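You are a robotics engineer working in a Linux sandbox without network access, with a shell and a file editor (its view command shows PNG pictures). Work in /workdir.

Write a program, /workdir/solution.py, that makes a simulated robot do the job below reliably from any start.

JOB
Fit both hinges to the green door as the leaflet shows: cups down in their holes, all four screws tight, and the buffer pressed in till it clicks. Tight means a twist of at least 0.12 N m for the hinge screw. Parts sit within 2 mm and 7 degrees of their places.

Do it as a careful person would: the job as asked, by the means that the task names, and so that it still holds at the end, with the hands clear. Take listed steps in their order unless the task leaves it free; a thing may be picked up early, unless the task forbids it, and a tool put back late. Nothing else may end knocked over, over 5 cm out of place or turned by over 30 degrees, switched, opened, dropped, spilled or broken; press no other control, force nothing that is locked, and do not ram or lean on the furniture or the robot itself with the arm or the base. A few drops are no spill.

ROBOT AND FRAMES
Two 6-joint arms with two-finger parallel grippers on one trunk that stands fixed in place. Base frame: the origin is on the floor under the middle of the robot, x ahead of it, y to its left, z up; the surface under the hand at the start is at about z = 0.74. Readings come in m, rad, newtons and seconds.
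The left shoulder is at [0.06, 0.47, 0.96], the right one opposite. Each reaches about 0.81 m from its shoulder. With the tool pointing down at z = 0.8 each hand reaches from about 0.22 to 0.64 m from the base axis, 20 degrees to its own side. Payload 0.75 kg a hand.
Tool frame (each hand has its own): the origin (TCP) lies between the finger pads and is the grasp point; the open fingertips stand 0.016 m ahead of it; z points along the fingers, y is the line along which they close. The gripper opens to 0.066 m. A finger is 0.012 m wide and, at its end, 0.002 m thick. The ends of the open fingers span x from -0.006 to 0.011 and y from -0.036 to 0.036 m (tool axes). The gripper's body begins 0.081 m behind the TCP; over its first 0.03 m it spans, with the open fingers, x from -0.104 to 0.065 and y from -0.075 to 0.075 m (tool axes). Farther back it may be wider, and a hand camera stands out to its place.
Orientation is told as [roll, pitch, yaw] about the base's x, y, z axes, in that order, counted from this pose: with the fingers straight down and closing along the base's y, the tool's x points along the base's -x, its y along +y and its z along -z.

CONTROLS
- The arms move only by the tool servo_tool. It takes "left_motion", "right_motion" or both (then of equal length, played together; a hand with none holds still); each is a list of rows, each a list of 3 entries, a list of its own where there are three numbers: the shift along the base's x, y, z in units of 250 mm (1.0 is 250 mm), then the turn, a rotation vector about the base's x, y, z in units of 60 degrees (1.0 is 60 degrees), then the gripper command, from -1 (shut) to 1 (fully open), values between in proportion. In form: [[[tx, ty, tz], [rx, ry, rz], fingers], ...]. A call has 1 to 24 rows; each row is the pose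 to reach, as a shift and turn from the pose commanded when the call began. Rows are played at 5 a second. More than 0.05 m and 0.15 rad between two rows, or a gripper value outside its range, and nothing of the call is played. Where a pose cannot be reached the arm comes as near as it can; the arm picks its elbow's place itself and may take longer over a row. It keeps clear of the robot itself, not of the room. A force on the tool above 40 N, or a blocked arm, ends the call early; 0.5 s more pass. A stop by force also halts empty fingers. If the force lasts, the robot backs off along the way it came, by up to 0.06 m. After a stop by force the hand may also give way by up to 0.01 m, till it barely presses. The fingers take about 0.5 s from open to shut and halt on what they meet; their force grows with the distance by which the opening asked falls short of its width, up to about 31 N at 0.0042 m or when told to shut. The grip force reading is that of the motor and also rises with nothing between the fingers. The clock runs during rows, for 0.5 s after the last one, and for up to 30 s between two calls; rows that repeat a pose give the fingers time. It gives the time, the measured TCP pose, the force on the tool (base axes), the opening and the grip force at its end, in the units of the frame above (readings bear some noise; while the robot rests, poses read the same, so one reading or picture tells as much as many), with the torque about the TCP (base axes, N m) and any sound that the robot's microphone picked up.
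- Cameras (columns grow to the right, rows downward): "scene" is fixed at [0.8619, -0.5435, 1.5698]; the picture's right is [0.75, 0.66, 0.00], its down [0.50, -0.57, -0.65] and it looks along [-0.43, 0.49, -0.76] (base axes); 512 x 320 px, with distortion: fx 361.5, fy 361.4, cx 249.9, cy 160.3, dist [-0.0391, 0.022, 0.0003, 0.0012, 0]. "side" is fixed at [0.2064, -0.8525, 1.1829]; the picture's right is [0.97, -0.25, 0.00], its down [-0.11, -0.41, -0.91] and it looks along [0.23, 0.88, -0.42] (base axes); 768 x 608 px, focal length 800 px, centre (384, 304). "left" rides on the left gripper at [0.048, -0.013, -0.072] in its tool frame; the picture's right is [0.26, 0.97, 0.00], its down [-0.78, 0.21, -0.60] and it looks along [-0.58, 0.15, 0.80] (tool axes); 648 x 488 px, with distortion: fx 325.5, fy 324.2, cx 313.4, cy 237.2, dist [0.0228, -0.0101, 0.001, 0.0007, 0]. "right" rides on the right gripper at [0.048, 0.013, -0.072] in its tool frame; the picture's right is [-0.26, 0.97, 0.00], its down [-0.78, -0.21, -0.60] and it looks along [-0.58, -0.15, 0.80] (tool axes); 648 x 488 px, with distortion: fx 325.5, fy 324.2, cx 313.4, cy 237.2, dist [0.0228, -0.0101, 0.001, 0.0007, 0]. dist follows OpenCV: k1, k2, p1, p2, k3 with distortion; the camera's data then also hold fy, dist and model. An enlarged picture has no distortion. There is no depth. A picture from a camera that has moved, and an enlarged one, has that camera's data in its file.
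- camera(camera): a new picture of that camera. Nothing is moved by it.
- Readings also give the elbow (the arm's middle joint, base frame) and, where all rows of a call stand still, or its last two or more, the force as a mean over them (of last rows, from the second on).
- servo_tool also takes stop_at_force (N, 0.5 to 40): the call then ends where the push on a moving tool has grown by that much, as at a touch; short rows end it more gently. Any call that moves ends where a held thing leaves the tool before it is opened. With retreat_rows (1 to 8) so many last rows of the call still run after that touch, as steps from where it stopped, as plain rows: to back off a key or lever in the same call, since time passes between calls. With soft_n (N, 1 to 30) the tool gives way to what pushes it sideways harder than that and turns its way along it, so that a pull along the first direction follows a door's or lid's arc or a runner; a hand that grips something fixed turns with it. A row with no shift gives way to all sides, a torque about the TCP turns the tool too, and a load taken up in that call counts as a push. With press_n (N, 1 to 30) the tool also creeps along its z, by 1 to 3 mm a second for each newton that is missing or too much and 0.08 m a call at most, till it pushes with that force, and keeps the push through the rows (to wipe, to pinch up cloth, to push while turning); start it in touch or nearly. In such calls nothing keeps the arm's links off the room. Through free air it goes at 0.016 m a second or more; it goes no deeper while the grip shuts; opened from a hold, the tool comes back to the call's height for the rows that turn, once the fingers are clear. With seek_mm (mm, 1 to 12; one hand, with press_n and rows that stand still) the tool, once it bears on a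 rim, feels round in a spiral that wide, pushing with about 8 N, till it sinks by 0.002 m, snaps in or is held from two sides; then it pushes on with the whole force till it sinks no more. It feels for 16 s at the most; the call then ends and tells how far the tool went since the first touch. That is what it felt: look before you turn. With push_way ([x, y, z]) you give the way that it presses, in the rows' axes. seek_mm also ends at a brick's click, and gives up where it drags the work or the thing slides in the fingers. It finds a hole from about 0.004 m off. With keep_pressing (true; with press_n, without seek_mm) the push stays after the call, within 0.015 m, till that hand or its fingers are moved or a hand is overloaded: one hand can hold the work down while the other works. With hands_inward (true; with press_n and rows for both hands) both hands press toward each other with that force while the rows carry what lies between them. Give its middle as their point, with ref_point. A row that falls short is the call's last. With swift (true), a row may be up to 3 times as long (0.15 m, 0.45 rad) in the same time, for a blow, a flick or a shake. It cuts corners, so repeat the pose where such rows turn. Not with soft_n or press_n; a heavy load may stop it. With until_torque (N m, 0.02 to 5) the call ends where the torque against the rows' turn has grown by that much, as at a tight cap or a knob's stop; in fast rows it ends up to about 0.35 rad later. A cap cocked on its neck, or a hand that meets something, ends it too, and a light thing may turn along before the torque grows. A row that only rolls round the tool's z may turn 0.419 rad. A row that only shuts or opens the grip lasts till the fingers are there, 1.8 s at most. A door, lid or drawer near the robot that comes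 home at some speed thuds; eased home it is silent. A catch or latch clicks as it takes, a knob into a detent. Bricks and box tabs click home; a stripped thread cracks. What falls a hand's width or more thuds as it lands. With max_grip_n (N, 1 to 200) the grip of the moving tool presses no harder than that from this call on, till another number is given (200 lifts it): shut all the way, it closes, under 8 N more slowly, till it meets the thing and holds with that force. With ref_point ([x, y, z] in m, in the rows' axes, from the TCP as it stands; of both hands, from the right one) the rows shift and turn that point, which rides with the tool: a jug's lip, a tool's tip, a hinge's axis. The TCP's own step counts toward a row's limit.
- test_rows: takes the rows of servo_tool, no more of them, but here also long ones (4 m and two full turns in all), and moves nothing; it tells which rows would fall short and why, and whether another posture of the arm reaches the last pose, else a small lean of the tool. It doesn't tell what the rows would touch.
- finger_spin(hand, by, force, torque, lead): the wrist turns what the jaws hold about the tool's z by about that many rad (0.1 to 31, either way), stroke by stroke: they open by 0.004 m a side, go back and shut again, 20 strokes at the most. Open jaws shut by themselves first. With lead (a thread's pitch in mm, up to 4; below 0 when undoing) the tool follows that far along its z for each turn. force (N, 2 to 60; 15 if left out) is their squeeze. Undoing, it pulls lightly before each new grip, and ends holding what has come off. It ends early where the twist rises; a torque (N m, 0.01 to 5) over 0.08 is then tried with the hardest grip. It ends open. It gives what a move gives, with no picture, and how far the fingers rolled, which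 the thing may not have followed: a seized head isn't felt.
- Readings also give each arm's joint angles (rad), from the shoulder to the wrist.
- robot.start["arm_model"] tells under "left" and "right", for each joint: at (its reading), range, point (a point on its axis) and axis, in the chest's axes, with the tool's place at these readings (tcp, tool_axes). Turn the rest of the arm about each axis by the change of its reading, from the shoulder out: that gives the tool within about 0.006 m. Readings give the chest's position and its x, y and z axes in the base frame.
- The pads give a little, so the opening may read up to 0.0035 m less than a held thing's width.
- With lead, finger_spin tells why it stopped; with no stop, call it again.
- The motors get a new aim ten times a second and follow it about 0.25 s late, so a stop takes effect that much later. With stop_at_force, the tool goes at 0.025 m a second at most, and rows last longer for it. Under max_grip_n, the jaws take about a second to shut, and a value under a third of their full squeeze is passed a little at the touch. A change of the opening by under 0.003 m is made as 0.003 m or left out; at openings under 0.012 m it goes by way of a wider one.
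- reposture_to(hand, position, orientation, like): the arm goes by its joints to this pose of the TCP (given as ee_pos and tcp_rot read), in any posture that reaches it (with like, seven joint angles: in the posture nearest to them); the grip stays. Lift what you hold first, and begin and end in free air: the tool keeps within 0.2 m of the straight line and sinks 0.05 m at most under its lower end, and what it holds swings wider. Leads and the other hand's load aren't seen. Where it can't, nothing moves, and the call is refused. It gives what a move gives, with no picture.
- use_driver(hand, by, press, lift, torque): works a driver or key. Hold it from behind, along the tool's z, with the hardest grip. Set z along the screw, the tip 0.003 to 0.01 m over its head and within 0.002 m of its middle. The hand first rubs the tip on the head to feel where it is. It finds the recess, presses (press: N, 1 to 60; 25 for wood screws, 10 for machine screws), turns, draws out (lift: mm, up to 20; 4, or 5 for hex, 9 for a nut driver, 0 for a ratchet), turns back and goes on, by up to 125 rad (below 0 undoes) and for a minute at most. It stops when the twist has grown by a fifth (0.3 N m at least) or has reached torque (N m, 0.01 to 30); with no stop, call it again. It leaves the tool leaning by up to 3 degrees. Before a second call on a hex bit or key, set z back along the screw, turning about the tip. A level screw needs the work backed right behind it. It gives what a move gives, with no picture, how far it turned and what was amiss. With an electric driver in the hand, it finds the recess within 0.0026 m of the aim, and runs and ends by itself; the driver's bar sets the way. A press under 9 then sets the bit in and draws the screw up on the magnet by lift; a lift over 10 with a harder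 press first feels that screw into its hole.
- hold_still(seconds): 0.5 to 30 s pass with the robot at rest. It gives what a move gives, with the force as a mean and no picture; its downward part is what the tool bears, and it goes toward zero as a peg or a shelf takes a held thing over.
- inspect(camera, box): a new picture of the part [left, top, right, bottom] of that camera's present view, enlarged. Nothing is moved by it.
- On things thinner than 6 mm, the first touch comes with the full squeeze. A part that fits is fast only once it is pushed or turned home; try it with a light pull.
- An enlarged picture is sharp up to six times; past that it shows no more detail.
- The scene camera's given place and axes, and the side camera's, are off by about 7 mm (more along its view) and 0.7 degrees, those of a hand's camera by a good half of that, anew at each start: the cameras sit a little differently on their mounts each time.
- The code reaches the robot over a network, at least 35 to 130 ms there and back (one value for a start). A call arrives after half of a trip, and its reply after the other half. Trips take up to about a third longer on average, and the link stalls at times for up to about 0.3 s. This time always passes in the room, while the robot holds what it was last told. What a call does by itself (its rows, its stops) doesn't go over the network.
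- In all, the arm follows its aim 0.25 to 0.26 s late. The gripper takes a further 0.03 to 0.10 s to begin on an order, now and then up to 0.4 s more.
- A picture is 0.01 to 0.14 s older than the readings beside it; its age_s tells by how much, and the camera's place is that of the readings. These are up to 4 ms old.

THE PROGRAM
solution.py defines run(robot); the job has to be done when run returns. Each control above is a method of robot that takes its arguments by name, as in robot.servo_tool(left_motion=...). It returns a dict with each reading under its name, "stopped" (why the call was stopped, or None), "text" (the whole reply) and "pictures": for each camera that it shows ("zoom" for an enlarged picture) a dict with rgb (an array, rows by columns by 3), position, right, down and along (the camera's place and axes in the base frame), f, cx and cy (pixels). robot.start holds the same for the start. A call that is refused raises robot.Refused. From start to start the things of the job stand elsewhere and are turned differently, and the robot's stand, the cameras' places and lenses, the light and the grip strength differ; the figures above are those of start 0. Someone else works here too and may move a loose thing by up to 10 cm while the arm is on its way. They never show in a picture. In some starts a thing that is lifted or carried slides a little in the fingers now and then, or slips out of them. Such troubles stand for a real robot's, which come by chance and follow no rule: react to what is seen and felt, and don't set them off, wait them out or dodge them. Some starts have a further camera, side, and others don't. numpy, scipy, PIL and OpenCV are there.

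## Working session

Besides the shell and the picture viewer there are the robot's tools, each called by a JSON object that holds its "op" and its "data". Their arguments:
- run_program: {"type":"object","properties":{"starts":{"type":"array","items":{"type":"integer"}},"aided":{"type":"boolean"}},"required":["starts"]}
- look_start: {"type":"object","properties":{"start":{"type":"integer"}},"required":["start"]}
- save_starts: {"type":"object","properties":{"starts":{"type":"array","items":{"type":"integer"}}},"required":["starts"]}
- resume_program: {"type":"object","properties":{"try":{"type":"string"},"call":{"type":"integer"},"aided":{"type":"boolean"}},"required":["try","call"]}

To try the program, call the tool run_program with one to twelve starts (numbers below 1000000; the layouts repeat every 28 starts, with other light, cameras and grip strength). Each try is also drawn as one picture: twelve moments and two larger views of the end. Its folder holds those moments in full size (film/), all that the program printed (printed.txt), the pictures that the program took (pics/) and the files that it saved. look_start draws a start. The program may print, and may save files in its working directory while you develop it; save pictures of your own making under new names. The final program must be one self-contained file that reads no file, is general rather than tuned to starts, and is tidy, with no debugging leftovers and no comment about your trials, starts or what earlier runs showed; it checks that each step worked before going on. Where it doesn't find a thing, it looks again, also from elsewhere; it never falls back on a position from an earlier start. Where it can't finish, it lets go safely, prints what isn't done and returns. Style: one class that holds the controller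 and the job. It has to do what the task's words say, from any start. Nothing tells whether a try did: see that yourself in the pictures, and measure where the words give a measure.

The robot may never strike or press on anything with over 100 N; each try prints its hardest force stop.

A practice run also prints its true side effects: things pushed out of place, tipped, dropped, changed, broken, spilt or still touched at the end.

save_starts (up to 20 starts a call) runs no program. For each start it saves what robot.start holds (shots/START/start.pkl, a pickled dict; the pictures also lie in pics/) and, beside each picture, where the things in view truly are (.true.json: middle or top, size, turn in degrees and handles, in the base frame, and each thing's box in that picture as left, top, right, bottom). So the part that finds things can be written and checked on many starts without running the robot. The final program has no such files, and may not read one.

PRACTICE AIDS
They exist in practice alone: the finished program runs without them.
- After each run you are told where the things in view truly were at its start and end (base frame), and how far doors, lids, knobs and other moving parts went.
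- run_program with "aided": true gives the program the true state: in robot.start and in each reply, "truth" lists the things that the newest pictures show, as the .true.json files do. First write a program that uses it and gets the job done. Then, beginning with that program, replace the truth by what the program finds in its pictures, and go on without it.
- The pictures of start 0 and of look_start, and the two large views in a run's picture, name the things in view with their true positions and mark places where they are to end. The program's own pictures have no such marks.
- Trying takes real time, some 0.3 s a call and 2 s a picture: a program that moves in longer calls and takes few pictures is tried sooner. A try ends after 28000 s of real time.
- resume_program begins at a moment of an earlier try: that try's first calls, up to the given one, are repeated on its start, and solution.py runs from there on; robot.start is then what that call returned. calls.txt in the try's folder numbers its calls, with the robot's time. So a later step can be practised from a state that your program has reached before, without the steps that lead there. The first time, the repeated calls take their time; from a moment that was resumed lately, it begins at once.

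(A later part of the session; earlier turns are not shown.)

```bash
cd /workdir; cat src/f_handle.py
```

```text
    # ---- choosing grips

    def grip_costs(self, thing, poses, lift, boxes, least=0.003, part=slice(None)):
        """Postures and costs, by arm, pose and grip, for taking or leaving a thing at some poses."""
        kind = thing.kind
        tools = runs(kind, poses[:, None] @ np.array([grip.tool for grip in kind.grips]), lift)
        joints, cost = np.zeros((2, *tools.shape[:3], 6)), np.zeros((2, *tools.shape[:2]))
        for opening in {grip.opening for grip in kind.grips}:
            group = np.array([grip.opening == opening for grip in kind.grips])
            for a, arm in enumerate(self.arms):
                joints[a][:, group], cost[a][:, group] = self.postures(
                    arm, tools[:, group], hand_balls(opening)[part], boxes, (least, 0.014))
        return joints, cost

    def free_places(self, thing, attitude=None):
        """Poses in which a thing can be laid on the door, at rest or else in some attitude, and the risk of each."""
        kind = thing.kind
        ways = [(kind.rests[k], risk) for k, risk in kind.places.items()] if attitude is None else [(attitude, 0)]
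        if kind.round and attitude is None and thing.pose[2, 2] < -0.9:      # held by the stem, it cannot lie flat
            ways += [(ry(100 * DEG), 0.5), (ry(np.pi), 1)]
        spots = [(x, y, 3 * (x + self.drawn[0] < -0.12)) for x, y in SPOTS]      # near the table's edge, it might fall
        places, risk = map(np.array, zip(*((self.door.pose @ resting(kind, rz(angle) @ way, x, y, 0), risk + brink)
                                           for x, y, brink in spots for angle in circle(16) for way, risk in ways)))
        hulls, boxes = spread(places, kind.hull), self.obstacles(thing, self.door, self.unseen)
        free = np.all([box_distance(hulls, *box).min(1) > 0.03 for box in boxes], 0)
        return places[free], risk[free]

    def prospects(self, thing, targets, lift):
        """Places on the door to lay a thing down, and the cost still to come from each place and each grip."""
        kind, boxes = thing.kind, self.obstacles(thing)
        own = np.array([grip.cost for grip in kind.grips])
        direct = self.grip_costs(thing, np.array(targets), lift, boxes)[1].min(1)
        direct[:, [not grip.fine for grip in kind.grips]] = np.inf
        places, risk = self.free_places(thing)
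        tall = [(pose, half) for pose, half in boxes if pose[2, 3] > TABLE + BOARD + 0.02]
        cost = self.grip_costs(thing, places, kind.lift, tall, part=slice(-11, None, 2))[1]
        balls = hand_balls(kind.grips[0].opening)
        for k, grip in enumerate(kind.grips):
            heights = (places @ grip.tool)[:, 2] @ np.c_[balls[:, :3], np.ones(len(balls))].T - balls[:, 3]
            cost[:, :, k] += shortfall(heights.min(1) + 0.004 - TABLE - BOARD, 0.014, 0.003)
        from_grip = direct
        for _ in range(3):
            from_place = (cost + own + from_grip[:, None]).min((0, 2)) + risk + REGRIP
            from_grip = np.minimum(direct, (cost + from_place[:, None]).min(1))
        return places, from_place, from_grip + own

    def choose_grip(self, thing, from_grip):
        """The arm, the grip, the tool's pose and the drawn-back posture with which to take a thing.

        Grips like those that have been tried cost more.  Where there is no other way, the fingers may graze something.
        """
        poses, extra = stances(thing)
        tools = poses[:, None] @ np.array([grip.tool for grip in thing.kind.grips])
        extra = extra[:, None] + sum(1.5 * np.exp(-((tools - tool)[..., :3, :] ** 2 @ [2.5, 2.5, 2.5, 400]).sum(2))
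                                     for tool in thing.tried)
        for least in (0.003, 0.0, -0.003)[:1 + thing.misses]:
            joints, cost = self.grip_costs(thing, poses, self.lift(thing), self.obstacles(thing), least)
            cost = cost + from_grip[:, None] + extra
            a, p, g = np.unravel_index(cost.argmin(), cost.shape)
            if np.isfinite(cost[a, p, g]):
                return self.arms[a], thing.kind.grips[g], tools[p, g], joints[a, p, g, 1]
        thing.lost, thing.stranded, thing.misses = True, thing.misses > 1, thing.misses + 1
        raise RuntimeError(f"no grip brings the {thing.kind.name} to its place")

    def choose_pose(self, arm, poses, lift, extra=0.0):
        """Cost, pose and lifted posture of the best of some poses for the held thing."""
        tools = runs(arm.held.kind, np.array(poses) @ inv(arm.grip.hold), lift)
        joints, cost = self.postures(arm, tools, hand_balls(arm.grip.opening), self.obstacles())
        best = np.argmin(cost + extra)
        return (cost + extra)[best], poses[best], joints[best, 2]

    def lift(self, thing):
        """How far a thing has to rise to come free."""
        return DRAW if thing.kind is DRIVER and thing.pose[2, 2] > 0.9 else thing.kind.lift

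    # ---- taking and leaving things

    def in_block(self, thing):
        return thing is self.driver and thing.pose[2, 2] > 0.9 and norm((thing.pose - self.block.pose)[:2, 3]) < 0.03

    def holder(self, thing):
        return next((arm for arm in self.arms if arm.held is thing), None)

    def take(self, thing, from_grip):
        """Grip a thing and lift it; nothing is taken if the last look shows it elsewhere."""
        kind = thing.kind
        arm, grip, planned, joints = self.choose_grip(thing, from_grip)
        self.travel(arm, joints, grip.opening)
        if not self.look_at(arm, thing):
            thing.misses += 1
            return
        goal = min(stances(thing)[0] @ grip.tool, key=lambda tool: norm(offset(tool, planned)[3:]))
        if norm(offset(goal, planned, grip.point) * np.repeat([1, 0.05], 3)) > 0.012:
            return
        way, far, deep = (-UP, 0.012, 0.002) if kind.round else (goal[:3, 2], 0.02, 0)
        short = shift(-way * far) @ goal
        self.line(arm, short)
        thing.tried.append(goal)
        if self.settle(arm, short, grip.point, way, 2) and self.arrive(arm, goal, grip.point, way, deep):
            self.fingers(arm, 0, LIGHTLY if kind.round and not grip.fine else FIRMLY)
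        thinnest = 0.002 if kind is SCREW and not grip.fine else 0.65 * grip.span - 0.0015
        missed = arm.opening or not thinnest < self.width(arm) < 1.35 * grip.span + 0.0015
        askew = kind is DRIVER and self.width(arm) > grip.span + 0.0003 * (1 + thing.misses)
        if missed or askew:
            thing.misses += 1
            self.fingers(arm, grip.opening)
            self.line(arm, shift(0, 0, 0.01) @ goal @ shift(0, 0, -kind.back))
            if not missed:                                # a handle caught by its corners has turned part of the way
                thing.tried.pop()
                self.look_at(arm, thing)
            return
        slip = untwist(shift(-grip.point) @ inv(self.tool(arm)) @ goal @ shift(grip.point)) * [0, 1, 0, 1, 0, 1]
        arm.grip = Record(**vars(grip), width=self.width(arm), first_score=0,
                          hold=shift(grip.point) @ twist(slip) @ shift(-grip.point) @ inv(grip.tool))
        arm.held, thing.seat, thing.fast, thing.pushed, thing.stranded = thing, None, False, False, False
        if self.in_block(thing):
            self.draw_out(arm)
        else:
            self.lift_off(arm)
        self.check_hold(arm)

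    def lift_off(self, arm):
        """Lift the thing that has just been gripped; if it does not come along, let it go."""
        thing, height = arm.held, self.tool(arm)[2, 3]
        self.rise(arm, thing.kind.lift)
        if self.tool(arm)[2, 3] < height + 0.006:
            self.let_go(arm)
            thing.lost = self.door.lost = True
            raise RuntimeError(f"the {thing.kind.name} is stuck")

    def draw_out(self, arm):
        """Draw the held driver out of its block in short steps, lest a lagging joint cock it in the hole."""
        start, mouth, height, stuck = self.tool(arm), shift(carry(self.block.pose, MOUTH)), 0, 0
        with suppress(RuntimeError):
            for _ in range(20):
                lean = turn(2 * DEG * bool(stuck) * carry(rz(2.2 * stuck), [1, 0, 0]))
                self.shove(arm, mouth @ lean @ inv(mouth) @ shift(0, 0, height + 0.012) @ start)
                gain = self.tool(arm)[2, 3] - start[2, 3] - height
                height, stuck = height + gain, stuck + (gain < 0.004)
                if height > MOUTH[2]:
                    return self.rise(arm, DRAW - height)
        if arm.held:
            self.let_go(arm)
        self.driver.lost = True
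        raise RuntimeError("the driver sticks in its block")

    def check_hold(self, arm, picture=None):
        """See how the held thing sits in the fingers; returns whether that could be seen.

        In a picture of its own, a thing that fits much worse than at first is sought where it may have slid.
        """
        kind, grip, search_wide = shaded(arm.held.kind), arm.grip, picture is None
        picture = picture or self.picture(arm, carry(self.tool(arm) @ grip.hold, kind.middle), 1.3 * kind.size + 0.015)
        if kind.round:
            picture = Record(**{**vars(picture), "blinds": [], "cache": {}})
        pose, about = picture.tool @ grip.hold, picture.tool @ shift(grip.point)
        doubt = [0.1, 0.1, 0.1, 0.002, 0.0007, 0.001] if kind.round else [0.02, 0.05, 0.02, 0.002, 0.0005, 0.002]
        if kind.round and not search_wide:                # at its hole it is only pushed along its axis, or pivots
            about, doubt = pose @ shift(carry(inv(grip.hold), grip.point)), [0.1, 0.1, 0.1, 0.0002, 0.0005, 0.002]
        windows = np.array([4, 3, 2, 1.3, 0.8, 0.6]) * kind.reach
        fit = track(picture, kind, pose, doubt, windows, about)
        if fit.score < max(0.7 * grip.first_score, 0.5):
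            guesses = [about @ shift(carry(ry(angle), [0.003 * kind.reach, 0, 0])) @ inv(about) @ pose
                       for angle in circle(6)]
            guesses += [about @ ry(pivot * DEG) @ inv(about) @ pose for pivot in both_ways(12, 24, 36) if kind.round]
            fit = max([fit] + [track(picture, kind, guess, doubt, windows, about) for guess in guesses],
                      key=lambda fit: fit.score)
        if search_wide and fit.score < 0.7 * grip.first_score:
            down = about[:3, 1] * about[2, 1] - UP
            guesses = [shift(down * far) @ about @ ry(pivot * DEG) @ inv(about) @ pose
                       for far in np.linspace(-0.1, 0.45, 15) * kind.size for pivot in both_ways(0, 15, 30)[1:]]
            slid = max((track(picture, kind, guess, doubt, windows, about) for guess in guesses
                        if min(box_distance(about[:3, 3], guess @ at, half) for at, half in kind.boxes) < 0.005),
                       key=lambda fit: fit.score, default=fit)
            if slid.score > max(0.8 * grip.first_score, fit.score + 0.15):
                fit = slid
        grip.first_score = grip.first_score or max(fit.score, 0.35)
        if fit.score > max(0.55 * grip.first_score, 0.3):
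            grip.hold = inv(picture.tool) @ fit.pose
            slid = carry(grip.hold @ grip.tool, grip.point) - grip.point
            if kind is SCREW and grip.fine and slid @ [0.88, 0, 0.47] < -0.0023:     # its head is near the pads' edge
                grip.fine = False
                self.ease_grip(arm)
            return True
        grip.fine = grip.fine and not search_wide
        return False

    def let_go(self, arm):
        """Ease the arm, open the fingers and draw the hand back."""
        thing = arm.held
        self.push(arm, self.tool(arm), arm.grip.point, 0, rows=1)
        tool = self.tool(arm)
        thing.pose, arm.held = tool @ arm.grip.hold, None
        self.fingers(arm, arm.grip.opening)
        self.line(arm, shift(0, 0, 0.004) @ tool @ shift(0, 0, -thing.kind.back))

    def look_at(self, arm, thing):
        """See where a thing is that should be before the open hand; returns whether it was there."""
        middle = carry(thing.pose, thing.kind.middle)
        picture = self.picture(arm, middle, 1.3 * thing.kind.size + 0.02)
        if self.refine(picture, thing):
            return True
        thing.seat = None
        self.rise(arm, 0.03)
        self.find_again(thing)
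        return False

    def set_down(self, arm, places, extra=0.0):
        """Lay the held thing down at the best of some places, let it go and see how it has come to rest.

        A small thing that has twisted in the fingers is let go as it hangs, and left to tip over.
        """
        thing = arm.held
        if thing.kind.round:
            self.ease_grip(arm)
        for _ in range(3):
            choices = [(shift(0, 0, drop) @ places, extra) for drop in (0, 0.006, 0.014)]
            if thing.kind.round:
                poses, risk = self.free_places(thing, DOWN @ ry(-35 * DEG) @ arm.grip.hold)
                choices[2:2] = [(shift(0, 0, drop) @ poses, risk) for drop in (0, 0.006)]
            for poses, risk in choices:
                cost, pose, joints = self.choose_pose(arm, poses, thing.kind.lift, risk)
                if np.isfinite(cost):
                    break
            else:
                raise RuntimeError(f"there is no room to lay the {thing.kind.name} down")
            if self.carry_to(arm, joints):
                break
        goal, point = pose @ inv(arm.grip.hold), carry(arm.grip.hold, thing.kind.middle)
        self.line(arm, shift(0, 0, 0.008) @ goal)
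        self.settle(arm, shift(0, 0, 0.008) @ goal, point, tries=1)
        self.dab(arm, goal, point, deep=0.003)
        self.let_go(arm)
        self.look_at(arm, thing)

    def set_aside(self, arm):
        """Lay the held thing down on the door wherever that is easy; failing that, the driver goes into its block."""
        places, risk = self.free_places(arm.held)
        side = sum(np.sign(thing.pose[1, 3]) for thing in self.things if thing.stranded)     # leave the way to it free
        try:
            self.set_down(arm, places, risk + 15 * side * places[:, 1, 3])
        except RuntimeError:
            if arm.held is not self.driver:
                raise
            self.stow_driver()

    def carry_to(self, arm, joints):
        """Carry the held thing to a posture; returns whether it still sits in the fingers much as it did."""
        before = arm.grip.hold
        self.travel(arm, joints)
        self.check_hold(arm)
        change = offset(before, arm.grip.hold)
        return norm(change[:3]) < 0.006 and norm(change[3:]) < 8 * DEG

    def bring(self, thing, targets, lift):
        """Carry a thing to just over one of some poses, laying it down and taking it anew as needed."""
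        for _ in range(12):
            arm = self.holder(thing)
            if not arm:
                self.prepare(thing)
                self.take(thing, self.prospects(thing, targets(), lift)[2])
                continue
            cost, pose, joints = self.choose_pose(arm, targets(), lift, 0 if arm.grip.fine else np.inf)
            if cost > REGRIP:
                places, from_place, _ = self.prospects(thing, targets(), lift)
                detour = self.choose_pose(arm, places, thing.kind.lift, from_place)[0]
                if detour <= cost:
                    self.set_down(arm, places, from_place if np.isfinite(detour) else 0)
                    continue
            if self.carry_to(arm, joints):
                thing.tried = []
                return arm, pose
        raise RuntimeError(f"the {thing.kind.name} does not come into a grip that serves")

    def prepare(self, thing):
        """Empty the hands, and find a thing that has gone astray."""
        for arm in self.arms:
            if arm.held:
                self.set_aside(arm)
        if thing.lost:
            self.find_again(thing)

    def sight_door(self, arm, place, radius):
        """With a thing in hand, look at a place on the door, stepping aside if the hand hides it."""
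        here = self.tool(arm)
        steps = np.array([[0, 0, 0]] + [carry(rz(angle), [far, 0, up]) for far in (0.03, 0.06, 0.09, 0.12)
                                        for up in (0, 0.02) for angle in circle(12)])
        tools = np.array([[shift(step) @ here, here] for step in steps])
        joints, cost = self.postures(arm, tools, self.balls(arm), self.obstacles())
        screens = finger_solids(np.eye(4), arm.grip.width) + solids(arm.held.kind, arm.grip.hold)
        camera, ring = arm.mount @ arm.camera, place + lathe((radius / MM, 0), sides=8)
        for i, tool in enumerate(tools[:, 0]):
            points = carry(inv(tool), ring)
            x, y, z = carry(inv(camera), points).T
            out_of_sight = hidden(points, camera[:3, 3], screens) | (abs(x) > 0.85 * z) | (abs(y) > 0.65 * z)
            cost[i] += 10 * norm(steps[i]) + 4 * out_of_sight.mean()
        if cost.argmin():
            self.travel(arm, joints[cost.argmin(), 0])
        picture = self.picture(arm, place, 0.05 + 3 * radius)
        if not (self.fit_door(picture, place) or self.fit_door(picture, place, 2.5)):
            self.door.lost = True
            for hinge in self.fitted(HINGE):              # or else a loose hinge there has been knocked out
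                if norm(hinge.pose[:3, 3] - place) < 0.04:
                    hinge.lost = not any(screw and screw.fast for screw in self.screws_in(hinge.seat))
            raise RuntimeError("the door is not where it was")
```

```bash
cd /workdir; sed -n 258,290p src/g_job.py; cat src/d_motion.py
```

```text
        thing = self.next_part(kind, hole)
        if not (thing.lost or self.holder(thing)) and norm((thing.pose - self.door.pose @ hole)[:2, 3]) < 0.012:
            thing.seat = hole                             # it was found so near that it may stand there after all
            self.look_again(thing)
            if thing.seat is not None:
                return
        arm, pose = self.bring(thing, lambda: rolled(self.door.pose @ hole), kind.lift)
        seat = inv(self.door.pose) @ pose
        self.sight_door(arm, pose[:3, 3], 0.012)
        try:
            entered = self.feel_for_mouth(arm, hole, seat)
        finally:
            if not arm.held:
                thing.seat = hole
        if not entered:
            self.rise(arm, kind.lift)
            self.set_aside(arm)
            raise RuntimeError(f"the {kind.name} does not find its hole")
        self.let_go(arm)
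        thing.seat = hole
        thing.lost = not self.stands(arm, thing)

    def feel_for_mouth(self, arm, hole, seat):
        """Dab the held thing's tip at a hole; returns whether it is seen to have entered."""
        def goal(aside):
            return shift(aside) @ self.door.pose @ seat @ inv(arm.grip.hold), arm.grip.hold[:3, 3]

        kind, first, bare = arm.held.kind, arm.grip.hold, -0.019 * np.sign(hole[0, 3]) * self.door.pose[:3, 0]
        self.line(arm, goal(bare + 0.012 * UP)[0])
        self.settle(arm, *goal(bare + 0.006 * UP), tries=2)
        self.dab(arm, *goal(bare), deep=0.003)
        self.tip_over(arm, hole)
        level, aligned, caught, unseen_tips = self.door.pose[2, 3], None, UP, 0
# ----------------------------------------------------------------------------------- the job

class Fitter:
    """Drives the two arms and does the job.  A step that fails raises RuntimeError.

    Of each arm it learns: bias, the error of the joints' readings; mount, that of the camera's place; zero, that
    of the pose reading; and trim, what has to be added to the motors' aim near the present pose.
    """

    def __init__(self, robot):
        self.robot, self.readings = robot, dict(robot.start)
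        self.rng = np.random.default_rng(0)
        self.table = self.door = self.driver = self.block = self.unseen = None
        self.things, self.drawn = [], np.zeros(3)
        self.surveyed, self.heard, self.failures = False, set(), Counter()
        self.arms = [Record(name=name, side=side, lens=robot.start["pictures"][name], views=[], tint=None,
                            bias=np.zeros(6), mount=np.eye(4), zero=np.zeros(6), trim=np.zeros(6), sense=0,
                            opening=OPEN, held=None, grip=None, stroke=None, parked=False, jolted=False)
                     for name, side in SIDES.items()]
        for arm in self.arms:                             # a camera may sit farther along its view than usual
            usual, given = self.read_pose(arm) @ CAMERA[arm.name], camera_pose(arm.lens)
            arm.camera = CAMERA[arm.name] @ shift(0, 0, (given - usual)[2, 3] / min(given[2, 2], -0.5))
            arm.command = forward(arm.side, self.motor_aim(arm, self.joints(arm)))

    # ---- readings

    def call(self, control, **arguments):
        try:
            reply = getattr(self.robot, control)(**arguments)
        except self.robot.Refused as refusal:
            raise RuntimeError(f"{control} was refused: {refusal}") from refusal
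        self.readings.update(reply)
        self.heard |= {sound for sound in ("click", "snap") if sound in reply["text"].partition("heard:")[2]}
        return reply

    def read_pose(self, arm):
        """The tool's pose by the motors, less the small constant error of that reading."""
        attitude = Rotation.from_euler("xyz", self.readings[arm.name + "_tcp_rot"]).as_rotvec()
        return shift(self.readings[arm.name + "_ee_pos"] + arm.zero[:3]) @ turn(arm.zero[3:]) @ turn(attitude) @ DOWN

    def joints(self, arm):
        """True joint angles; the pose reading refines the coarser angle readings."""
        joints = np.delete(self.readings[arm.name + "_joint angles"], 2)
        weights = np.repeat([1e4, 2e3], 3)
        jac = jacobian(arm.side, joints) * weights[:, None]
        error = offset(forward(arm.side, joints), self.read_pose(arm)) * weights
        return joints + np.linalg.solve(jac.T @ jac + np.eye(6) / 0.002 ** 2, jac.T @ error) + arm.bias

    def tool(self, arm):
        return forward(arm.side, self.joints(arm))

    def width(self, arm):
        return self.readings[arm.name + "_width"]

    # ---- moving

    def weight(self, arm, joints):
        return gravity(arm.side, joints, arm.held.kind.mass if arm.held else 0)

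    def friction(self, arm, joints):
        """By how much each joint stays behind its aim."""
        return MM * (np.array([5, 2, 2.5, 3, 3, 4]) + [0, 1.6, 1.6, 0, 0, 0] * abs(self.weight(arm, joints)))

    def motor_aim(self, arm, joints):
        """What to ask of the soft joints so that they come to rest at these true angles."""
        return joints - arm.bias - GIVE * self.weight(arm, joints) + arm.trim

    def last_aim(self, arm):
        return nearest(arm.side, arm.command, self.joints(arm) - arm.bias)

    def play(self, arm, aims):
        """Send motor aims, one a row, with rows put in where a step would be too long; returns whether all ran."""
        last, poses = self.last_aim(arm), []
        for aim in aims:
            for count in range(2, 99):
                part = forward(arm.side, np.linspace(last, aim, count))
                if all(norm(step[:3]) < 0.04 and norm(step[3:]) < 0.12 for step in map(offset, part, part[1:])):
                    break
            poses.extend(part[1:])
            last = aim
        return all(self.servo(arm, poses[first:first + 24]) for first in range(0, len(poses), 24))

    def servo(self, arm, poses, **options):
        """Command some poses and watch over the load; returns whether the arm could take them all."""
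        steps = [offset(arm.command, pose) for pose in poses]
        rows = [[(s[:3] / 0.25).tolist(), (s[3:] / (60 * DEG)).tolist(), 2 * arm.opening / OPEN - 1] for s in steps]
        reply = self.call("servo_tool", **{arm.name + "_motion": rows}, **options)
        stopped, short = reply["stopped"], "out of reach" in reply["text"]
        arm.command, arm.jolted = poses[-1], arm.jolted or short or bool(stopped)
        if stopped:
            arm.command = self.read_pose(arm)
        elif short:
            arm.command = forward(arm.side, self.motor_aim(arm, self.joints(arm)))
        if arm.held and (self.width(arm) < 0.4 * arm.grip.width or "left the tool" in (stopped or "")):
            thing, arm.held = arm.held, None
            pose = self.tool(arm) @ arm.grip.hold
            thing.pose, thing.lost = shift(0, 0, -self.gap(thing.kind, pose)) @ pose, True
            raise RuntimeError(f"the {thing.kind.name} left the fingers")
        if stopped:
            raise RuntimeError(f"the {arm.name} arm was stopped: {stopped}")
        return not short

    def fingers(self, arm, opening, force=FIRMLY):
        if opening != arm.opening:
            arm.opening = opening
            self.servo(arm, [arm.command] * 4, max_grip_n=force)

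    def ease_grip(self, arm):
        """Hold a small thing only lightly from now on, lest it shoot off if it is squeezed out."""
        self.servo(arm, [arm.command], max_grip_n=LIGHTLY)

    def follow(self, arm, path):
        arm.parked = False
        return self.play(arm, [self.motor_aim(arm, joints) for joints in [*path, path[-1]]])

    def line(self, arm, goal, step=0.015):
        """Move the tool in a straight line."""
        path, start = [self.joints(arm)], self.tool(arm)
        way = offset(start, goal)
        count = int(max(norm(way[:3]) / step, norm(way[3:]) / 0.06)) + 1
        for part in np.arange(1, count + 1) / count:
            pose = shift(start[:3, 3] + way[:3] * part) @ turn(way[3:] * part) @ shift(-start[:3, 3]) @ start
            path.append(nearest(arm.side, pose, path[-1]))
        if abs(np.diff(path, axis=0)).max() > 0.5 or path[-1][2] < ELBOW_SET + 0.1 or not self.follow(arm, path[1:]):
            raise RuntimeError(f"a straight move is out of the {arm.name} arm's reach")

    def obstacles(self, *but):
        things = [thing for thing in [self.door, self.unseen, *self.things] if thing
                  and not any(thing is other for other in (*but, *(arm.held for arm in self.arms)))]
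        return [(thing.pose @ pose, half) for thing in things for pose, half in thing.kind.boxes]

    def balls(self, arm):
        if not arm.held:
            return hand_balls(arm.opening)
        load = carry(arm.grip.hold, arm.held.kind.hull)
        return np.vstack([hand_balls(arm.grip.width), np.c_[load, np.zeros(len(load))]])

    def travel(self, arm, goal, opening=OPEN):
        """Go to a posture by a free path, with the other arm out of the way; empty fingers end so far open."""
        for other in self.arms:
            if other is not arm and goal is not PARKED:
                self.park(other)
        if not arm.held and opening < arm.opening:
            self.fingers(arm, opening)
        balls, boxes, arm.trim, arm.sense = self.balls(arm), self.obstacles(), np.zeros(6), 0

        def room(joints):
            return clearance(arm.side, joints, balls, boxes)

        for _ in range(4):
            corners = route(self.joints(arm), goal, room, self.rng)
            if corners is None:
                raise RuntimeError(f"the {arm.name} arm finds no free way")
            self.follow(arm, paced(arm.side, corners, balls, room))
            arrived = abs(self.joints(arm) - goal).max() < 0.15
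            if arm.jolted:
                self.take_aim(arm, goal if arrived else self.joints(arm))
            if arrived:
                return self.fingers(arm, arm.opening if arm.held else opening)
        raise RuntimeError(f"the {arm.name} arm does not reach its posture")

    def take_aim(self, arm, joints):
        """Command the posture that the arm has outright, so that its commanded pose is known again."""
        aim = self.motor_aim(arm, joints)
        pose = forward(arm.side, aim)
        with suppress(RuntimeError):
            reply = self.call("reposture_to", hand=arm.name, position=pose[:3, 3].tolist(),
                              orientation=Rotation.from_matrix((pose @ DOWN)[:3, :3]).as_euler("xyz").tolist(),
                              like=np.insert(aim, 2, 0).tolist())
            arm.jolted = bool(reply["stopped"])
            arm.command = self.read_pose(arm) if arm.jolted else pose

    def park(self, arm):
        if not arm.parked:
            self.travel(arm, PARKED)
            arm.parked = True

    def dab(self, arm, goal, point, way=-UP, deep=0.0, gain=0.6):
        """Draw straight back a little and come at a pose afresh, then aim deeper if told to.

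        Every joint arrives from the same side each time, so that its friction repeats, and
        the arm's trim learns from the miss.  Returns by how much the tool's point missed.
        """
        joints = nearest(arm.side, goal, self.joints(arm))
        weights = np.repeat([1, 0.05], 3)
        jac = jacobian(arm.side, joints, point) * weights[:, None]
        cure = np.linalg.solve(jac.T @ jac + 0.012 ** 2 * np.eye(6), jac.T) * weights
        ahead = cure[:, :3] @ way
        arm.sense = np.where(ahead + 0.2 * arm.sense > -0.15, 1, -1)
        lag = arm.sense * self.friction(arm, joints)
        aim = self.motor_aim(arm, joints) + lag
        clear = self.last_aim(arm) - 0.008 * ahead - 2 * lag * (abs(ahead) > 0.15)
        back = aim - 0.005 * ahead - 2 * lag - 0.003 * arm.sense
        depths = np.r_[-0.004, -0.004, -0.002, np.linspace(0, deep, 1 + int(np.ceil(deep / 0.003)))]
        self.play(arm, [clear, clear, back, back] + [aim + ahead * depth for depth in depths])
        arm.stroke = aim + ahead * deep, ahead
        error = offset(self.tool(arm), goal, point)
        miss = -error[:3]
        if deep:
            error[:3] -= way * (error[:3] @ way)
        arm.trim = arm.trim + gain * cure @ error
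        return miss

    def press_on(self, arm, depth):
        """Go on from the end of the last dab, every joint in the sense that it had."""
        aim, ahead = arm.stroke
        self.play(arm, [aim + ahead * depth * part for part in (0.5, 1, 1)])

    def settle(self, arm, goal, point, way=-UP, tries=3):
        """Learn the arm's trim for a pose in free air; returns whether the arm gets there."""
        for gain in (1, 0.7, 0.5, 0.4)[:tries]:
            miss = norm(self.dab(arm, goal, point, way, gain=gain))
            if miss < 0.8 * MM:
                break
        return miss < 5 * MM

    def arrive(self, arm, goal, point, way, deep):
        """Dab at a pose until the point lands close to it; returns False if something is in the way."""
        blocked = 0
        for tried in range(6):
            miss = self.dab(arm, goal, point, way, deep)
            blocked = (blocked + 1) * (miss @ way < -4.5 * MM)
            if blocked > 1 or not blocked and norm(miss - (deep > 0) * way * (miss @ way)) < (1.2 + tried / 4) * MM:
                break
        return not blocked

    def push(self, arm, goal, point, force, rows=3):
        """Hold a pose while the joints' give presses the point down with about this force."""
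        joints = nearest(arm.side, goal, self.joints(arm))
        aim = self.motor_aim(arm, joints) - GIVE * jacobian(arm.side, joints, point)[2] * force
        last = self.last_aim(arm)
        self.play(arm, [*np.linspace(last, aim, int(abs(aim - last).max() / 0.015) + 2)[1:]] + [aim] * rows)

    def bear_down(self, arm, goal, point, force, rows=3):
        """Push straight down in line with a pose, from the height that the point has; returns how far it sank."""
        before = carry(self.tool(arm), point)[2]
        self.push(arm, shift(0, 0, before - carry(goal, point)[2]) @ goal, point, force, rows)
        return before - carry(self.tool(arm), point)[2]

    def shove(self, arm, goal):
        """Move the tool to a pose that is a few mm away, without drawing back first."""
        joints = self.joints(arm)
        step = nearest(arm.side, goal, joints) - joints
        aim = self.motor_aim(arm, joints + step)
        self.play(arm, [aim] + [aim + np.clip(step / 0.002, -1, 1) * self.friction(arm, joints)] * 3)

    def plough(self, arm, goal, point, way, force):
        """Move the tool's point along a way, pressing down and aiming ever farther ahead while it is held back."""
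        along, lead = way / norm(way), 0 * UP
        self.push(arm, goal, point, force, rows=1)
        for _ in range(int(norm(way) / 0.008) + 12):
            rest = way - offset(goal, self.tool(arm), point)[:3]
            if rest @ along < 0.002:
                break
            lead = lead + along * min(rest @ along, 0.008) + np.clip((rest - along * (rest @ along)) / 2, -0.003, 0.003)
            lead[2] = max(lead[2], -0.008)
            self.push(arm, shift(lead) @ goal, point, force, rows=1)
        self.push(arm, shift(-0.004 * along) @ self.tool(arm), point, 0)

    def rise(self, arm, height):
        self.line(arm, shift(0, 0, height) @ self.tool(arm))

    def postures(self, arm, tools, balls, boxes, room=(0.003, 0.014)):
        """Best posture and its cost for each run of tool poses (last axis but two) in a stack."""
        joints, cost = inverse(arm.side, tools)
        cost = cost.mean(-1) / 2 + cost[..., 0] / 2
        cost[abs(joints - joints[..., :1, :]).max((-1, -2)) > 0.7] = np.inf
        usable = np.isfinite(cost)
        if usable.any():
            space = np.hstack([clearance(arm.side, part, balls, boxes).min(-1)
                               for part in np.array_split(joints[usable], usable.sum() // 500 + 1)])
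            cost[usable] += shortfall(space, room[1], room[0])
        cost += 0.06 * abs(joints[..., 0, :] - self.joints(arm)).sum(-1) + 0.08 * abs(joints[..., 0, 3])
        return np.where((cost[0] <= cost[1])[..., None, None], *joints), cost.min(0)
```

```bash
cd /workdir; cat src/b_shapes.py
```

```text
# ------------------------------------------------------------------------------------ shapes

def lathe(*profile, at=(0, 0), sides=24):
    """Corners of a body turned about z from (radius, height) pairs."""
    return MM * np.array([[at[0] + r * np.cos(a), at[1] + r * np.sin(a), z]
                          for r, z in profile for a in circle(sides)])


def cuboid(xs, ys, zs, rounding=0.0):
    corners = np.array([[x, y, z] for x in xs for y in ys for z in zs], float)
    bulge = np.vstack([np.eye(3), (1 - np.eye(3)) * 0.707]) - 1
    points = corners[:, None] + np.sign(corners - corners.mean(0))[:, None] * rounding * bulge
    return MM * np.unique(points.reshape(-1, 3), axis=0)


def pinches(frames, leans, width, opening, depth, flips=(1, -1), cost=0.0, fine=True, slant=0.0):
    """Grips across each frame's y, the fingers leaning from its -z toward its x.

    With flip 1 the camera rides on the side of the frame's z, with -1 on the other.  Only fine
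    grips serve to put a thing in its final place; the camera has to see that place past the thing.
    """
    point = np.array([PAD, 0, depth * MM])
    return [Record(tool=frame @ ry(-lean * DEG) @ DOWN @ rz(np.pi * (flip * (lean or 1) > 0)) @ shift(-point),
                   point=point, span=width * MM, opening=opening * MM, cost=cost + slant * (lean - leans[0]) ** 2,
                   fine=fine and (flip > 0 or abs(lean) < 50 or norm(frame[:3, 3]) < 0.02))
            for frame in frames for lean in leans for flip in flips]


def any_way(middle, rest, width, opening, depth):
    """Rough grips from all sides on a small thing that lies on its side; slanted ones cost more."""
    return [grip for angle in circle(16) for grip in
            pinches([shift(0, 0, middle * MM) @ inv(rest) @ rz(angle)], (0, 20, 40, 55), width, opening, depth,
                    cost=0.8 + 1.2 * np.sin(2 * angle) ** 2 + 0.5 * np.sin(angle) ** 2, fine=False)]


def by_the_stem(width):
    """Rough grips on a small thing that stands on its head."""
    return pinches([shift(0, 0, 0.004)], (125, 135, 145, 160, 180), width, 24, 13, fine=False)


def touches():
    """Tool poses that rest the lowest edge of the shut fingertips on the origin."""
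    result = []
    for lean in both_ways(8, 16, 24, 32, 40) + [0, 48]:
        point = np.array([PAD + 0.005 * np.sign(lean), 0, 0.016])
        result += [Record(tool=rz(azimuth) @ DOWN @ ry(-lean * DEG) @ shift(-point), point=point, cost=abs(lean) / 60)
                   for azimuth in circle(16)]
    return result


def shape(name, look, parts, marks=(), spacing=1.5 * MM, middle=None, flat=False, **more):
    """A rigid thing made of convex parts, with outlines (marks) drawn on its faces.

    Its edges are kept as points with their direction and the normals of the two faces there.
    """
    rows, planes = [], []

    def add(a, b, first, second, outward, sharp):
        count = max(1, round(norm(b - a) / spacing))
        along = (b - a) / norm(b - a)
        outward = outward - along * (outward @ along)
        rows.extend(np.r_[a + (b - a) * (i + 0.5) / count, along, first, second, outward / norm(outward), sharp]
                    for i in range(count))

    for part in parts:
        hull = ConvexHull(part)
        planes.append(np.unique(hull.equations.round(6), axis=0))
        for i, (corners, neighbours) in enumerate(zip(hull.simplices, hull.neighbors)):
            for k, j in enumerate(neighbours):
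                first, second = hull.equations[[i, j], :3]
                a, b = part[np.delete(corners, k)]
                if j > i and first @ second < 0.9999:
                    add(a, b, first, second, a - part.mean(0), look != "brass" and first @ second < 0.5)
    for outline, normal in marks:
        for a, b in zip(outline, np.roll(outline, -1, 0)):
            add(a, b, normal, normal, outline.mean(0) - a, True)
    rows, corners = np.array(rows), np.vstack(parts)
    far = ((rows[:, :3] - rows[:, :3].mean(0)) ** 2).sum(1)
    hull = [rows[0, :3]]
    for _ in range(40):
        hull.append(rows[norm(rows[:, None, :3] - hull, axis=2).min(1).argmax(), :3])
    return Record(name=name, look=look, flat=flat, spacing=spacing, parts=parts, marks=list(marks), planes=planes,
                  corners=corners, hull=np.array(hull), size=norm(np.ptp(corners, axis=0)),
                  points=rows[:, :3], along=rows[:, 3:6], first=rows[:, 6:9], second=rows[:, 9:12],
                  outward=rows[:, 12:15], sharp=rows[:, 15] > 0, weights=0.5 + 0.5 * far / far.mean(),
                  middle=np.array(middle) * MM if middle else (corners.min(0) + corners.max(0)) / 2,
                  boxes=[(shift((p.min(0) + p.max(0)) / 2), np.ptp(p, axis=0) / 2) for p in parts], **more)


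def resting(kind, attitude, x, y, level):
    """Pose of a thing turned as given, its middle over x, y and its lowest point on a level."""
    middle = carry(attitude, kind.middle)
    return shift(x - middle[0], y - middle[1], level - carry(attitude, kind.corners)[:, 2].min()) @ attitude


def attitudes(*angles):
    """Attitudes from a tilt and a roll about the thing's own z, in degrees."""
    return [ry(lean * DEG) @ rz(roll * DEG) for lean, roll in angles]


def both_ways(*leans):
    return [sense * lean for lean in leans for sense in (1, -1)]


BOARD = 0.018                                             # thickness of the door and the flat blocks
CUPS = [shift(0.107, y, 0) for y in (-0.1148, 0.1148)]    # in the door's frame: x to its hinge edge, z from its top
CUP_DEPTH, CUP_RADIUS = 0.0115, 0.0177
EYES = [np.array([-0.0095, y, 0]) for y in (-0.024, 0.024)]   # screw holes in the hinge's frame
PILOTS = [cup @ shift(eye) for cup in CUPS for eye in EYES]
BUFFER_HOLE = shift(-0.105, 0, 0)
PATCHES = [cuboid((-36, -5), (-171, -96), (0, 0))] + [    # the door's label and its large holes
    lathe((24, 0)) + cup[:3, 3] for cup in CUPS]
RECESS = np.array([0, 0, 0.015])                          # where the bit's tip bears in a screw
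TIGHT = -0.0115                                           # depth of a tight screw's tip
BLADE = np.array([-0.0202, 0, 0])                         # the rim of a hinge's flange, opposite its arm
BUFFER_TOP = np.array([0, 0, 0.02])
MOUTH = np.array([0, 0, 0.064])                           # of the driver's hole, in the tool block's frame

# Where a fingertip can move the door along a line through its middle: in a cup's hole, at an edge,
# or hooked into the buffer's hole.
PUSHES = [Record(at=np.array(at), way=-LEVEL * at / norm(at[:2]), hook=False) for at in (
    *((0.107, y, -0.008) for y in both_ways(0.1148)), *((-0.146, y, -0.011) for y in (-0.06, 0, 0.06)),
    *((x, y, -0.011) for x in (-0.09, 0, 0.09) for y in both_ways(0.2145)))]
PUSHES += [Record(at=np.array([-0.104, 0, -0.004]), way=np.array([-1.0, 0, 0]), hook=True)]

DOOR = shape(
    "door", "green", [cuboid((-130, 130), (-198.5, 198.5), (-18, 0))],
    [(lathe((17.7, 0), sides=48) + cup[:3, 3], UP) for cup in CUPS]
    + [(lathe((2.6, 0), sides=12) + carry(cup, eye), UP) for cup in CUPS for eye in EYES]
    + [(lathe((4, 0), sides=16) + BUFFER_HOLE[:3, 3], UP)],
    spacing=2.5 * MM, flat=True, wells=[cup[:3, 3] for cup in CUPS])

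# Each thing that is handled also has:
#   rests, leanings   attitudes in which it lies by itself, or against something
#   wobble            the tilt up to which it is taken to be in one of its rests
#   places            the rests in which it may be laid down, with the risk of each
#   spins             turns about its axis that closing fingers give it while it stands
#   lift, back        how far it is lifted, and how far the hand draws back from it
#   reach, least      scale of the search for its edges, and the share of them that has to fit
#   mouth, sink       heights between which its tip is in its hole's mouth, and how deep it is aimed there

HINGE = shape(
    "hinge", "any",
    [cuboid((11, 25.7), (-8.5, 8.5), (16.1, 74), 2.2),
     carry(shift(0.006, 0, 0) @ ry(20 * DEG), cuboid((-3.5, 3.5), (-6.8, 6.8), (0, 24))),
     lathe((15.6, -11.5), (17.1, -10), (17.1, 0), sides=32), lathe((20.2, 0), (20.2, 1.5), sides=32),
     cuboid((-18.1, -0.8), (17, 32.8), (0, 1.5)), cuboid((-18.1, -0.8), (-32.8, -17), (0, 1.5)),
     cuboid((-18.1, -13.8), (-17, 17), (0, 1.5))],
    [(lathe((3.5, 1.5), sides=16) + eye, UP) for eye in EYES] + [(lathe((14.3, 1.5), sides=32), UP)]
    + [(carry(shift(0.011, 0, z) @ ry(90 * DEG), lathe((3.4, 0), sides=16)), np.array([-1.0, 0, 0]))
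       for z in (0.0378, 0.058)],
    rests=attitudes((0, 0), (90, 0), (90, 47), (90, -47), (114, 180)), places={0: 1.5, 1: 0},
    leanings=attitudes(*((13, roll) for roll in range(0, 360, 60)), (60, 0), (75, 0), (70, 47), (70, -47),
                       (100, 180), (130, 180), *((107, roll) for roll in range(-90, 91, 30))),
    spins=both_ways(0, 12), round=False, mass=0.08, lift=0.035, back=0.05, wobble=0.07, reach=1.3, least=0.38,
    grips=pinches([shift(0.0184, 0, 0.058)], range(-85, 86, 10), 17, 44, 7)
    + pinches([shift(0.0184, 0, 0.058)], [*range(-145, -34, 10), *range(35, 106, 10)], 17, 44, 12, cost=0.3)
    + pinches([shift(0.0184, 0, 0.062) @ rz(90 * DEG)], range(-85, 86, 10), 17, 44, 7, cost=0.4)
    + pinches([shift(0.0184, 0, 0.058) @ rz(roll * DEG) for roll in (43, -43)],
              range(35, 116, 10), 19, 44, 11, fine=False)
    + pinches([shift(0, 0, -0.005) @ rx(90 * DEG) @ ry(90 * DEG)],
              range(80, 281, 20), 13, 32, 23, cost=1.2, fine=False)
    + pinches([shift(0, 0, -0.007) @ rz(roll * DEG) for roll in (0, 43, -43)],
              both_ways(115, 135, 155), 34, 52, 10, cost=1.5, fine=False)
    + pinches([shift(0, 0, -0.007) @ rz(roll * DEG) @ rx(skew * DEG)
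               for roll, skew in ((65, -15), (-65, 15), (22, -15), (-22, 15), (22, 0), (-22, 0))],
              (115, 135, 155), 34, 62, 12, cost=2, fine=False)
    + pinches([shift(0.0184, 0, 0.036) @ rz(roll * DEG) for roll in (0, 43, -43)],
              (55, 75, 90), 19, 36, 11, cost=0.7, fine=False))

SCREW = shape(
    "screw", "brass", [lathe((5.5, 13), (5.5, 15.8), (4.3, 17)), lathe((2.2, 0), (2.9, 0.9), (2.9, 13))],
    spacing=0.7 * MM, rests=[ry(76.7 * DEG), ry(np.pi)], leanings=[np.eye(4)], places={0: 0}, spins=range(0, 360, 15),
    round=True, mass=0, lift=0.025, back=0.035, wobble=0.2, reach=0.6, least=0.45,
    mouth=(-0.0028, 0.0007), sink=0.0013,
    grips=pinches([shift(0, 0, 0.0145)], range(32, 53, 5), 10, 24, 13, (-1,), slant=0.011)
    + pinches([shift(0, 0, 0.0145) @ rx(skew * DEG) for skew in both_ways(14)],
              range(32, 53, 5), 10, 24, 13, (-1,), 0.8, slant=0.011)
    + any_way(9, ry(76.7 * DEG), 12.5, 27, 13.5) + by_the_stem(4.5))

BUFFER = shape(
    "buffer", "white", [lathe((8, 9.5), (8, 16.5), (5.8, 20)), lathe((3, 0), (4, 2), (4, 9.5))],
    spacing=0.9 * MM, rests=[ry(90 * DEG), ry(np.pi)], leanings=[np.eye(4)], places={0: 0}, spins=range(0, 360, 15),
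    round=True, mass=0, lift=0.025, back=0.035, wobble=0.2, reach=0.6, least=0.45,
    mouth=(-0.012, -0.0018), sink=0.004,
    grips=pinches([shift(0, 0, 0.014)], range(35, 71, 5), 14, 28, 12, (-1,), slant=0.002)
    + any_way(11, ry(90 * DEG), 15, 30, 12) + by_the_stem(6.5))

DRIVER = shape(
    "driver", "any",
    [cuboid((-21, 21), (-21, 21), (112.3, 220.4), 5.5), lathe((7.5, 86), (15, 100), (15, 112.3)),
     cuboid((-31.3, 21), (-3.7, 3.7), (98, 106)), lathe((0.8, 0), (3.1, 6), (3.1, 86), sides=12)],
    [(MM * np.array([[-13.5, y, 125.4], [13.5, y, 125.4], [13.5, y, 190.5], [-13.5, y, 190.5]]),
      np.array([0, y / 21, 0])) for y in (-21, 21)],
    spacing=2 * MM, middle=(0, 0, 150), rests=[ry(90 * DEG), rx(90 * DEG), rx(-90 * DEG)], leanings=[], places={0: 0},
    spins=both_ways(0, 5, 12, 24), round=False, mass=0.37, lift=0.03, back=0.05, wobble=0.09, reach=2, least=0.42,
    grips=[grip for spin, cost in ((0, 0), (90, 0.5)) for flip in (1, -1)
           for lean, more in ((55, 1), (65, 0.25), (75, 0), (85, 0.6), (95, 0.6), (110, 0.6), (125, 0.6))
           for grip in pinches([shift(0, 0, 0.15) @ rz(spin * DEG)],
                               both_ways(lean), 42, 66, 6, (flip,), cost + more)])

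HANDLE = lathe(*((17, z) for z in range(114, 220, 20)), sides=8)          # points within the driver's handle
BIT = shape("bit", "any", DRIVER.parts, spacing=0.8 * MM, flat=True)      # for close views of the driver's front
FLANGE = shape("flange", "any", HINGE.parts, HINGE.marks, 0.8 * MM, flat=True)
HOLE = shape("hole", "any", [lathe((4, -0.05), (4, 0), sides=32)], spacing=0.4 * MM)
EDGE = shape("edge", "green", DOOR.parts, spacing=MM, flat=True)
RIM = Record(planes=[ConvexHull(carry(shift(-0.005, 0, 0), lathe((36, -2), (36, 4)))).equations])
BLOCK_ALONE = shape("block", "any", [cuboid((-35, 35), (-137, 53), (-6, 64))], [(lathe((5, 64)), UP)], spacing=2 * MM)
TOOL_BLOCK = shape("tool block", "tan", BLOCK_ALONE.parts + [lathe((16, 64), (16, 190), at=(0, -84), sides=8)],
                   spacing=1)                             # with the hand driver that stands in it
HINGE_BLOCK = shape("hinge block", "tan", [cuboid((-100, 100), (-55, 55), (0, 18))],
                    spacing=4 * MM, flat=True, wells=[(-0.05, 0, 0), (0.05, 0, 0)])
SCREW_BLOCK = shape("screw block", "tan", [cuboid((-70, 70), (-45, 45), (0, 18))],
                    spacing=4 * MM, flat=True, wells=[])
LEAFLET = shape("leaflet", "white", [carry(ry(-61 * DEG), cuboid((0, 305), (-204, 204), (-4, 0))),
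                                     cuboid((0, 170), (-204, 204), (0, 3))], spacing=6 * MM)
LEAFLET.boxes[0] = ry(-61 * DEG) @ shift(0.152, 0, -0.03), np.array([0.155, 0.205, 0.032])


# ---------------------------------------------------------------------------------- planning

TRIES, STEPS = 12, 150                                    # failures allowed in each step of the job; steps in all
PATIENCE = 5400                                           # seconds after which no further step is begun
SEARCHES = 4                                              # vain searches before a thing is given up
FIRMLY, LIGHTLY = 200, 13                                 # limits of the grip's force
DRAW = 0.09                                               # lift that frees the driver from its block and the hinges
OVERHANG = 0.105                                          # how far the door may be drawn toward the table's edge
REGRIP = 2.5                                              # cost of laying a thing down and taking it again
SURVEY = ((0.5, 0.0, -45, 15, 0), (0.62, 0.15, -30, 20, 1.5), (0.68, 0.38, -10, 20, -1.5), (0.45, 0.5, 20, 5, 0),
          (0.42, 0.22, -45, 5, 2.3))                      # the left arm's views: x, y, azimuth, tilt, wrist roll
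CLOSER = ((0.08, 0.1, 50, 0), (0.05, 0, 45, 2.4),
          (-0.06, 0.08, 30, -2.4))                        # views of the door: x, y, tilt, wrist roll
SPOTS = [(x, y) for x in (-0.09, -0.04, 0.02) for y in (-0.16, -0.11, -0.06, 0, 0.05, 0.11, 0.16)
         if norm([x + 0.105, y]) > 0.04 and (x < -0.05 or y > -0.08)]     # on the door, clear of holes and label


def search(*radii):
    """Sideways offsets at which to feel for a hole: its middle a few times, then rings round it."""
    return [0 * UP] * 4 + [carry(rz(angle), [far, 0, 0]) for i, far in enumerate(radii) for angle in circle(6 + 4 * i)]


def overreach(door):
    """By how much a cup, or the wrist of a hand that puts a hinge into it, lies beyond an arm's easy reach."""
    return max(norm(abs(carry(door @ cup, point)[:2]) - SHOULDER[:2]) - reach
               for cup in CUPS for point, reach in ((0 * UP, 0.685), ([-0.18, 0, 0], 0.551)))


def unseen(height):
    """Stands in for all that has not been seen yet, up to a height over the table."""
    slab = shape("unseen", "any", [cuboid((350, 1300), (-900, 900), (0, height / MM))], spacing=1)
    return new(slab, shift(0, 0, TABLE))


def new(kind, pose):
    """A thing on the table.

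    seat: its hole in the door's frame, once it is in one; pushed: the driver has borne on it; fast: it is home;
    lost: it has to be looked for; stranded: no grip gets at it; tried: the tool's poses in earlier grips.
    """
    return Record(kind=kind, pose=pose, seat=None, pushed=False, fast=False, lost=False, stranded=False,
                  misses=0, searches=0, tried=[], score=0)


def shaded(kind):
    """A kind as it is to be seen from the side, where the buffer is no brighter than its background."""
    return Record(**{**vars(kind), "look": "any"}) if kind is BUFFER else kind


def canonical(kind, pose):
    """A round thing's pose, rolled so that its x points down as far as it can."""
    return pose @ rz(np.arctan2(-pose[2, 1], -pose[2, 0])) if kind.round else pose


def at_rest(kind, pose):
    """The pose turned exactly to the usual way of resting that it is close to, or None."""
    pose = canonical(kind, pose)
    middle = carry(pose, kind.middle)
    for rest in kind.rests:
        tilt = np.cross(pose[:3, :3] @ rest[2, :3], UP)
        if norm(tilt) < kind.wobble and pose[2, :3] @ rest[2, :3] > 0:
            return shift(middle) @ turn(tilt) @ shift(-middle) @ pose
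    return None


def rolled(pose, degrees=range(0, 360, 15)):
    return np.array([pose @ rz(angle * DEG) for angle in degrees])


def stances(thing):
    """Poses in which a thing may be gripped: one that stands turns into the closing fingers."""
    pose = canonical(thing.kind, thing.pose)
    spins = np.array(thing.kind.spins if abs(pose[2, 2]) > 0.95 else [0])
    return rolled(pose, spins), (not thing.kind.round) * abs(spins) / 15


def behind(thing):
    """Poses in which a tilted hinge stands on the table just beyond a thing, as seen from the nearer shoulder."""
    x, y, _ = carry(thing.pose, thing.kind.middle)
    azimuth = np.arctan2(y - np.copysign(SHOULDER[1], y), x - SHOULDER[0])
    poses = [rz(azimuth + swing * DEG) @ shift(0.018, 0, 0) @ ry(-tilt * DEG) @ shift(-BLADE)
             for swing in (0, 15, -15) for tilt in (52, 60, 70)]
    return np.array([shift(x, y, TABLE - carry(pose, HINGE.corners)[:, 2].min()) @ pose for pose in poses])


def runs(kind, tools, lift):
    """For each tool pose at a thing: that pose, the pose drawn back, and the pose lifted."""
    return np.stack([shift(0, 0, 0.004) @ tools, shift(0, 0, 0.004) @ tools @ shift(0, 0, -kind.back),
                     shift(0, 0, lift) @ tools], -3)
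```

```bash
cd /workdir; cat dev/t32.py; python dev/t32.py 2>&1 | tail -60
```

```text
import re,glob,sys
for f in sorted(sum([glob.glob(f'runs/{r}*/log.txt') for r in sys.argv[1:]],[])):
    L=open(f,errors='ignore').read().split('\n')
    for i,l in enumerate(L):
        if 'left the fingers' in l:
            g=next((x for x in L[i::-1] if ' grip ' in x and 'FAIL' not in x),'')
            prev=[re.sub(r'\s+',' ',x).replace('[ ','[')[:62] for x in L[max(0,i-4):i] if 'door' not in x]
            nxt=next((re.sub(r'\s+',' ',x) for x in L[i:i+60] if 'examine' in x and 'True' in x or 'stands True' in x),'')
            print(f.split('/')[1][-3:],l.split()[0],' '.join(g.split()[2:5]),re.sub(r'stopped in |; the commanded.*one|the held thing |\(\w+ hand\)|: left the tool','',l.split('|')[1])[:34],'<<',' ; '.join(prev[-2:]),'>>',nxt[17:36])
```

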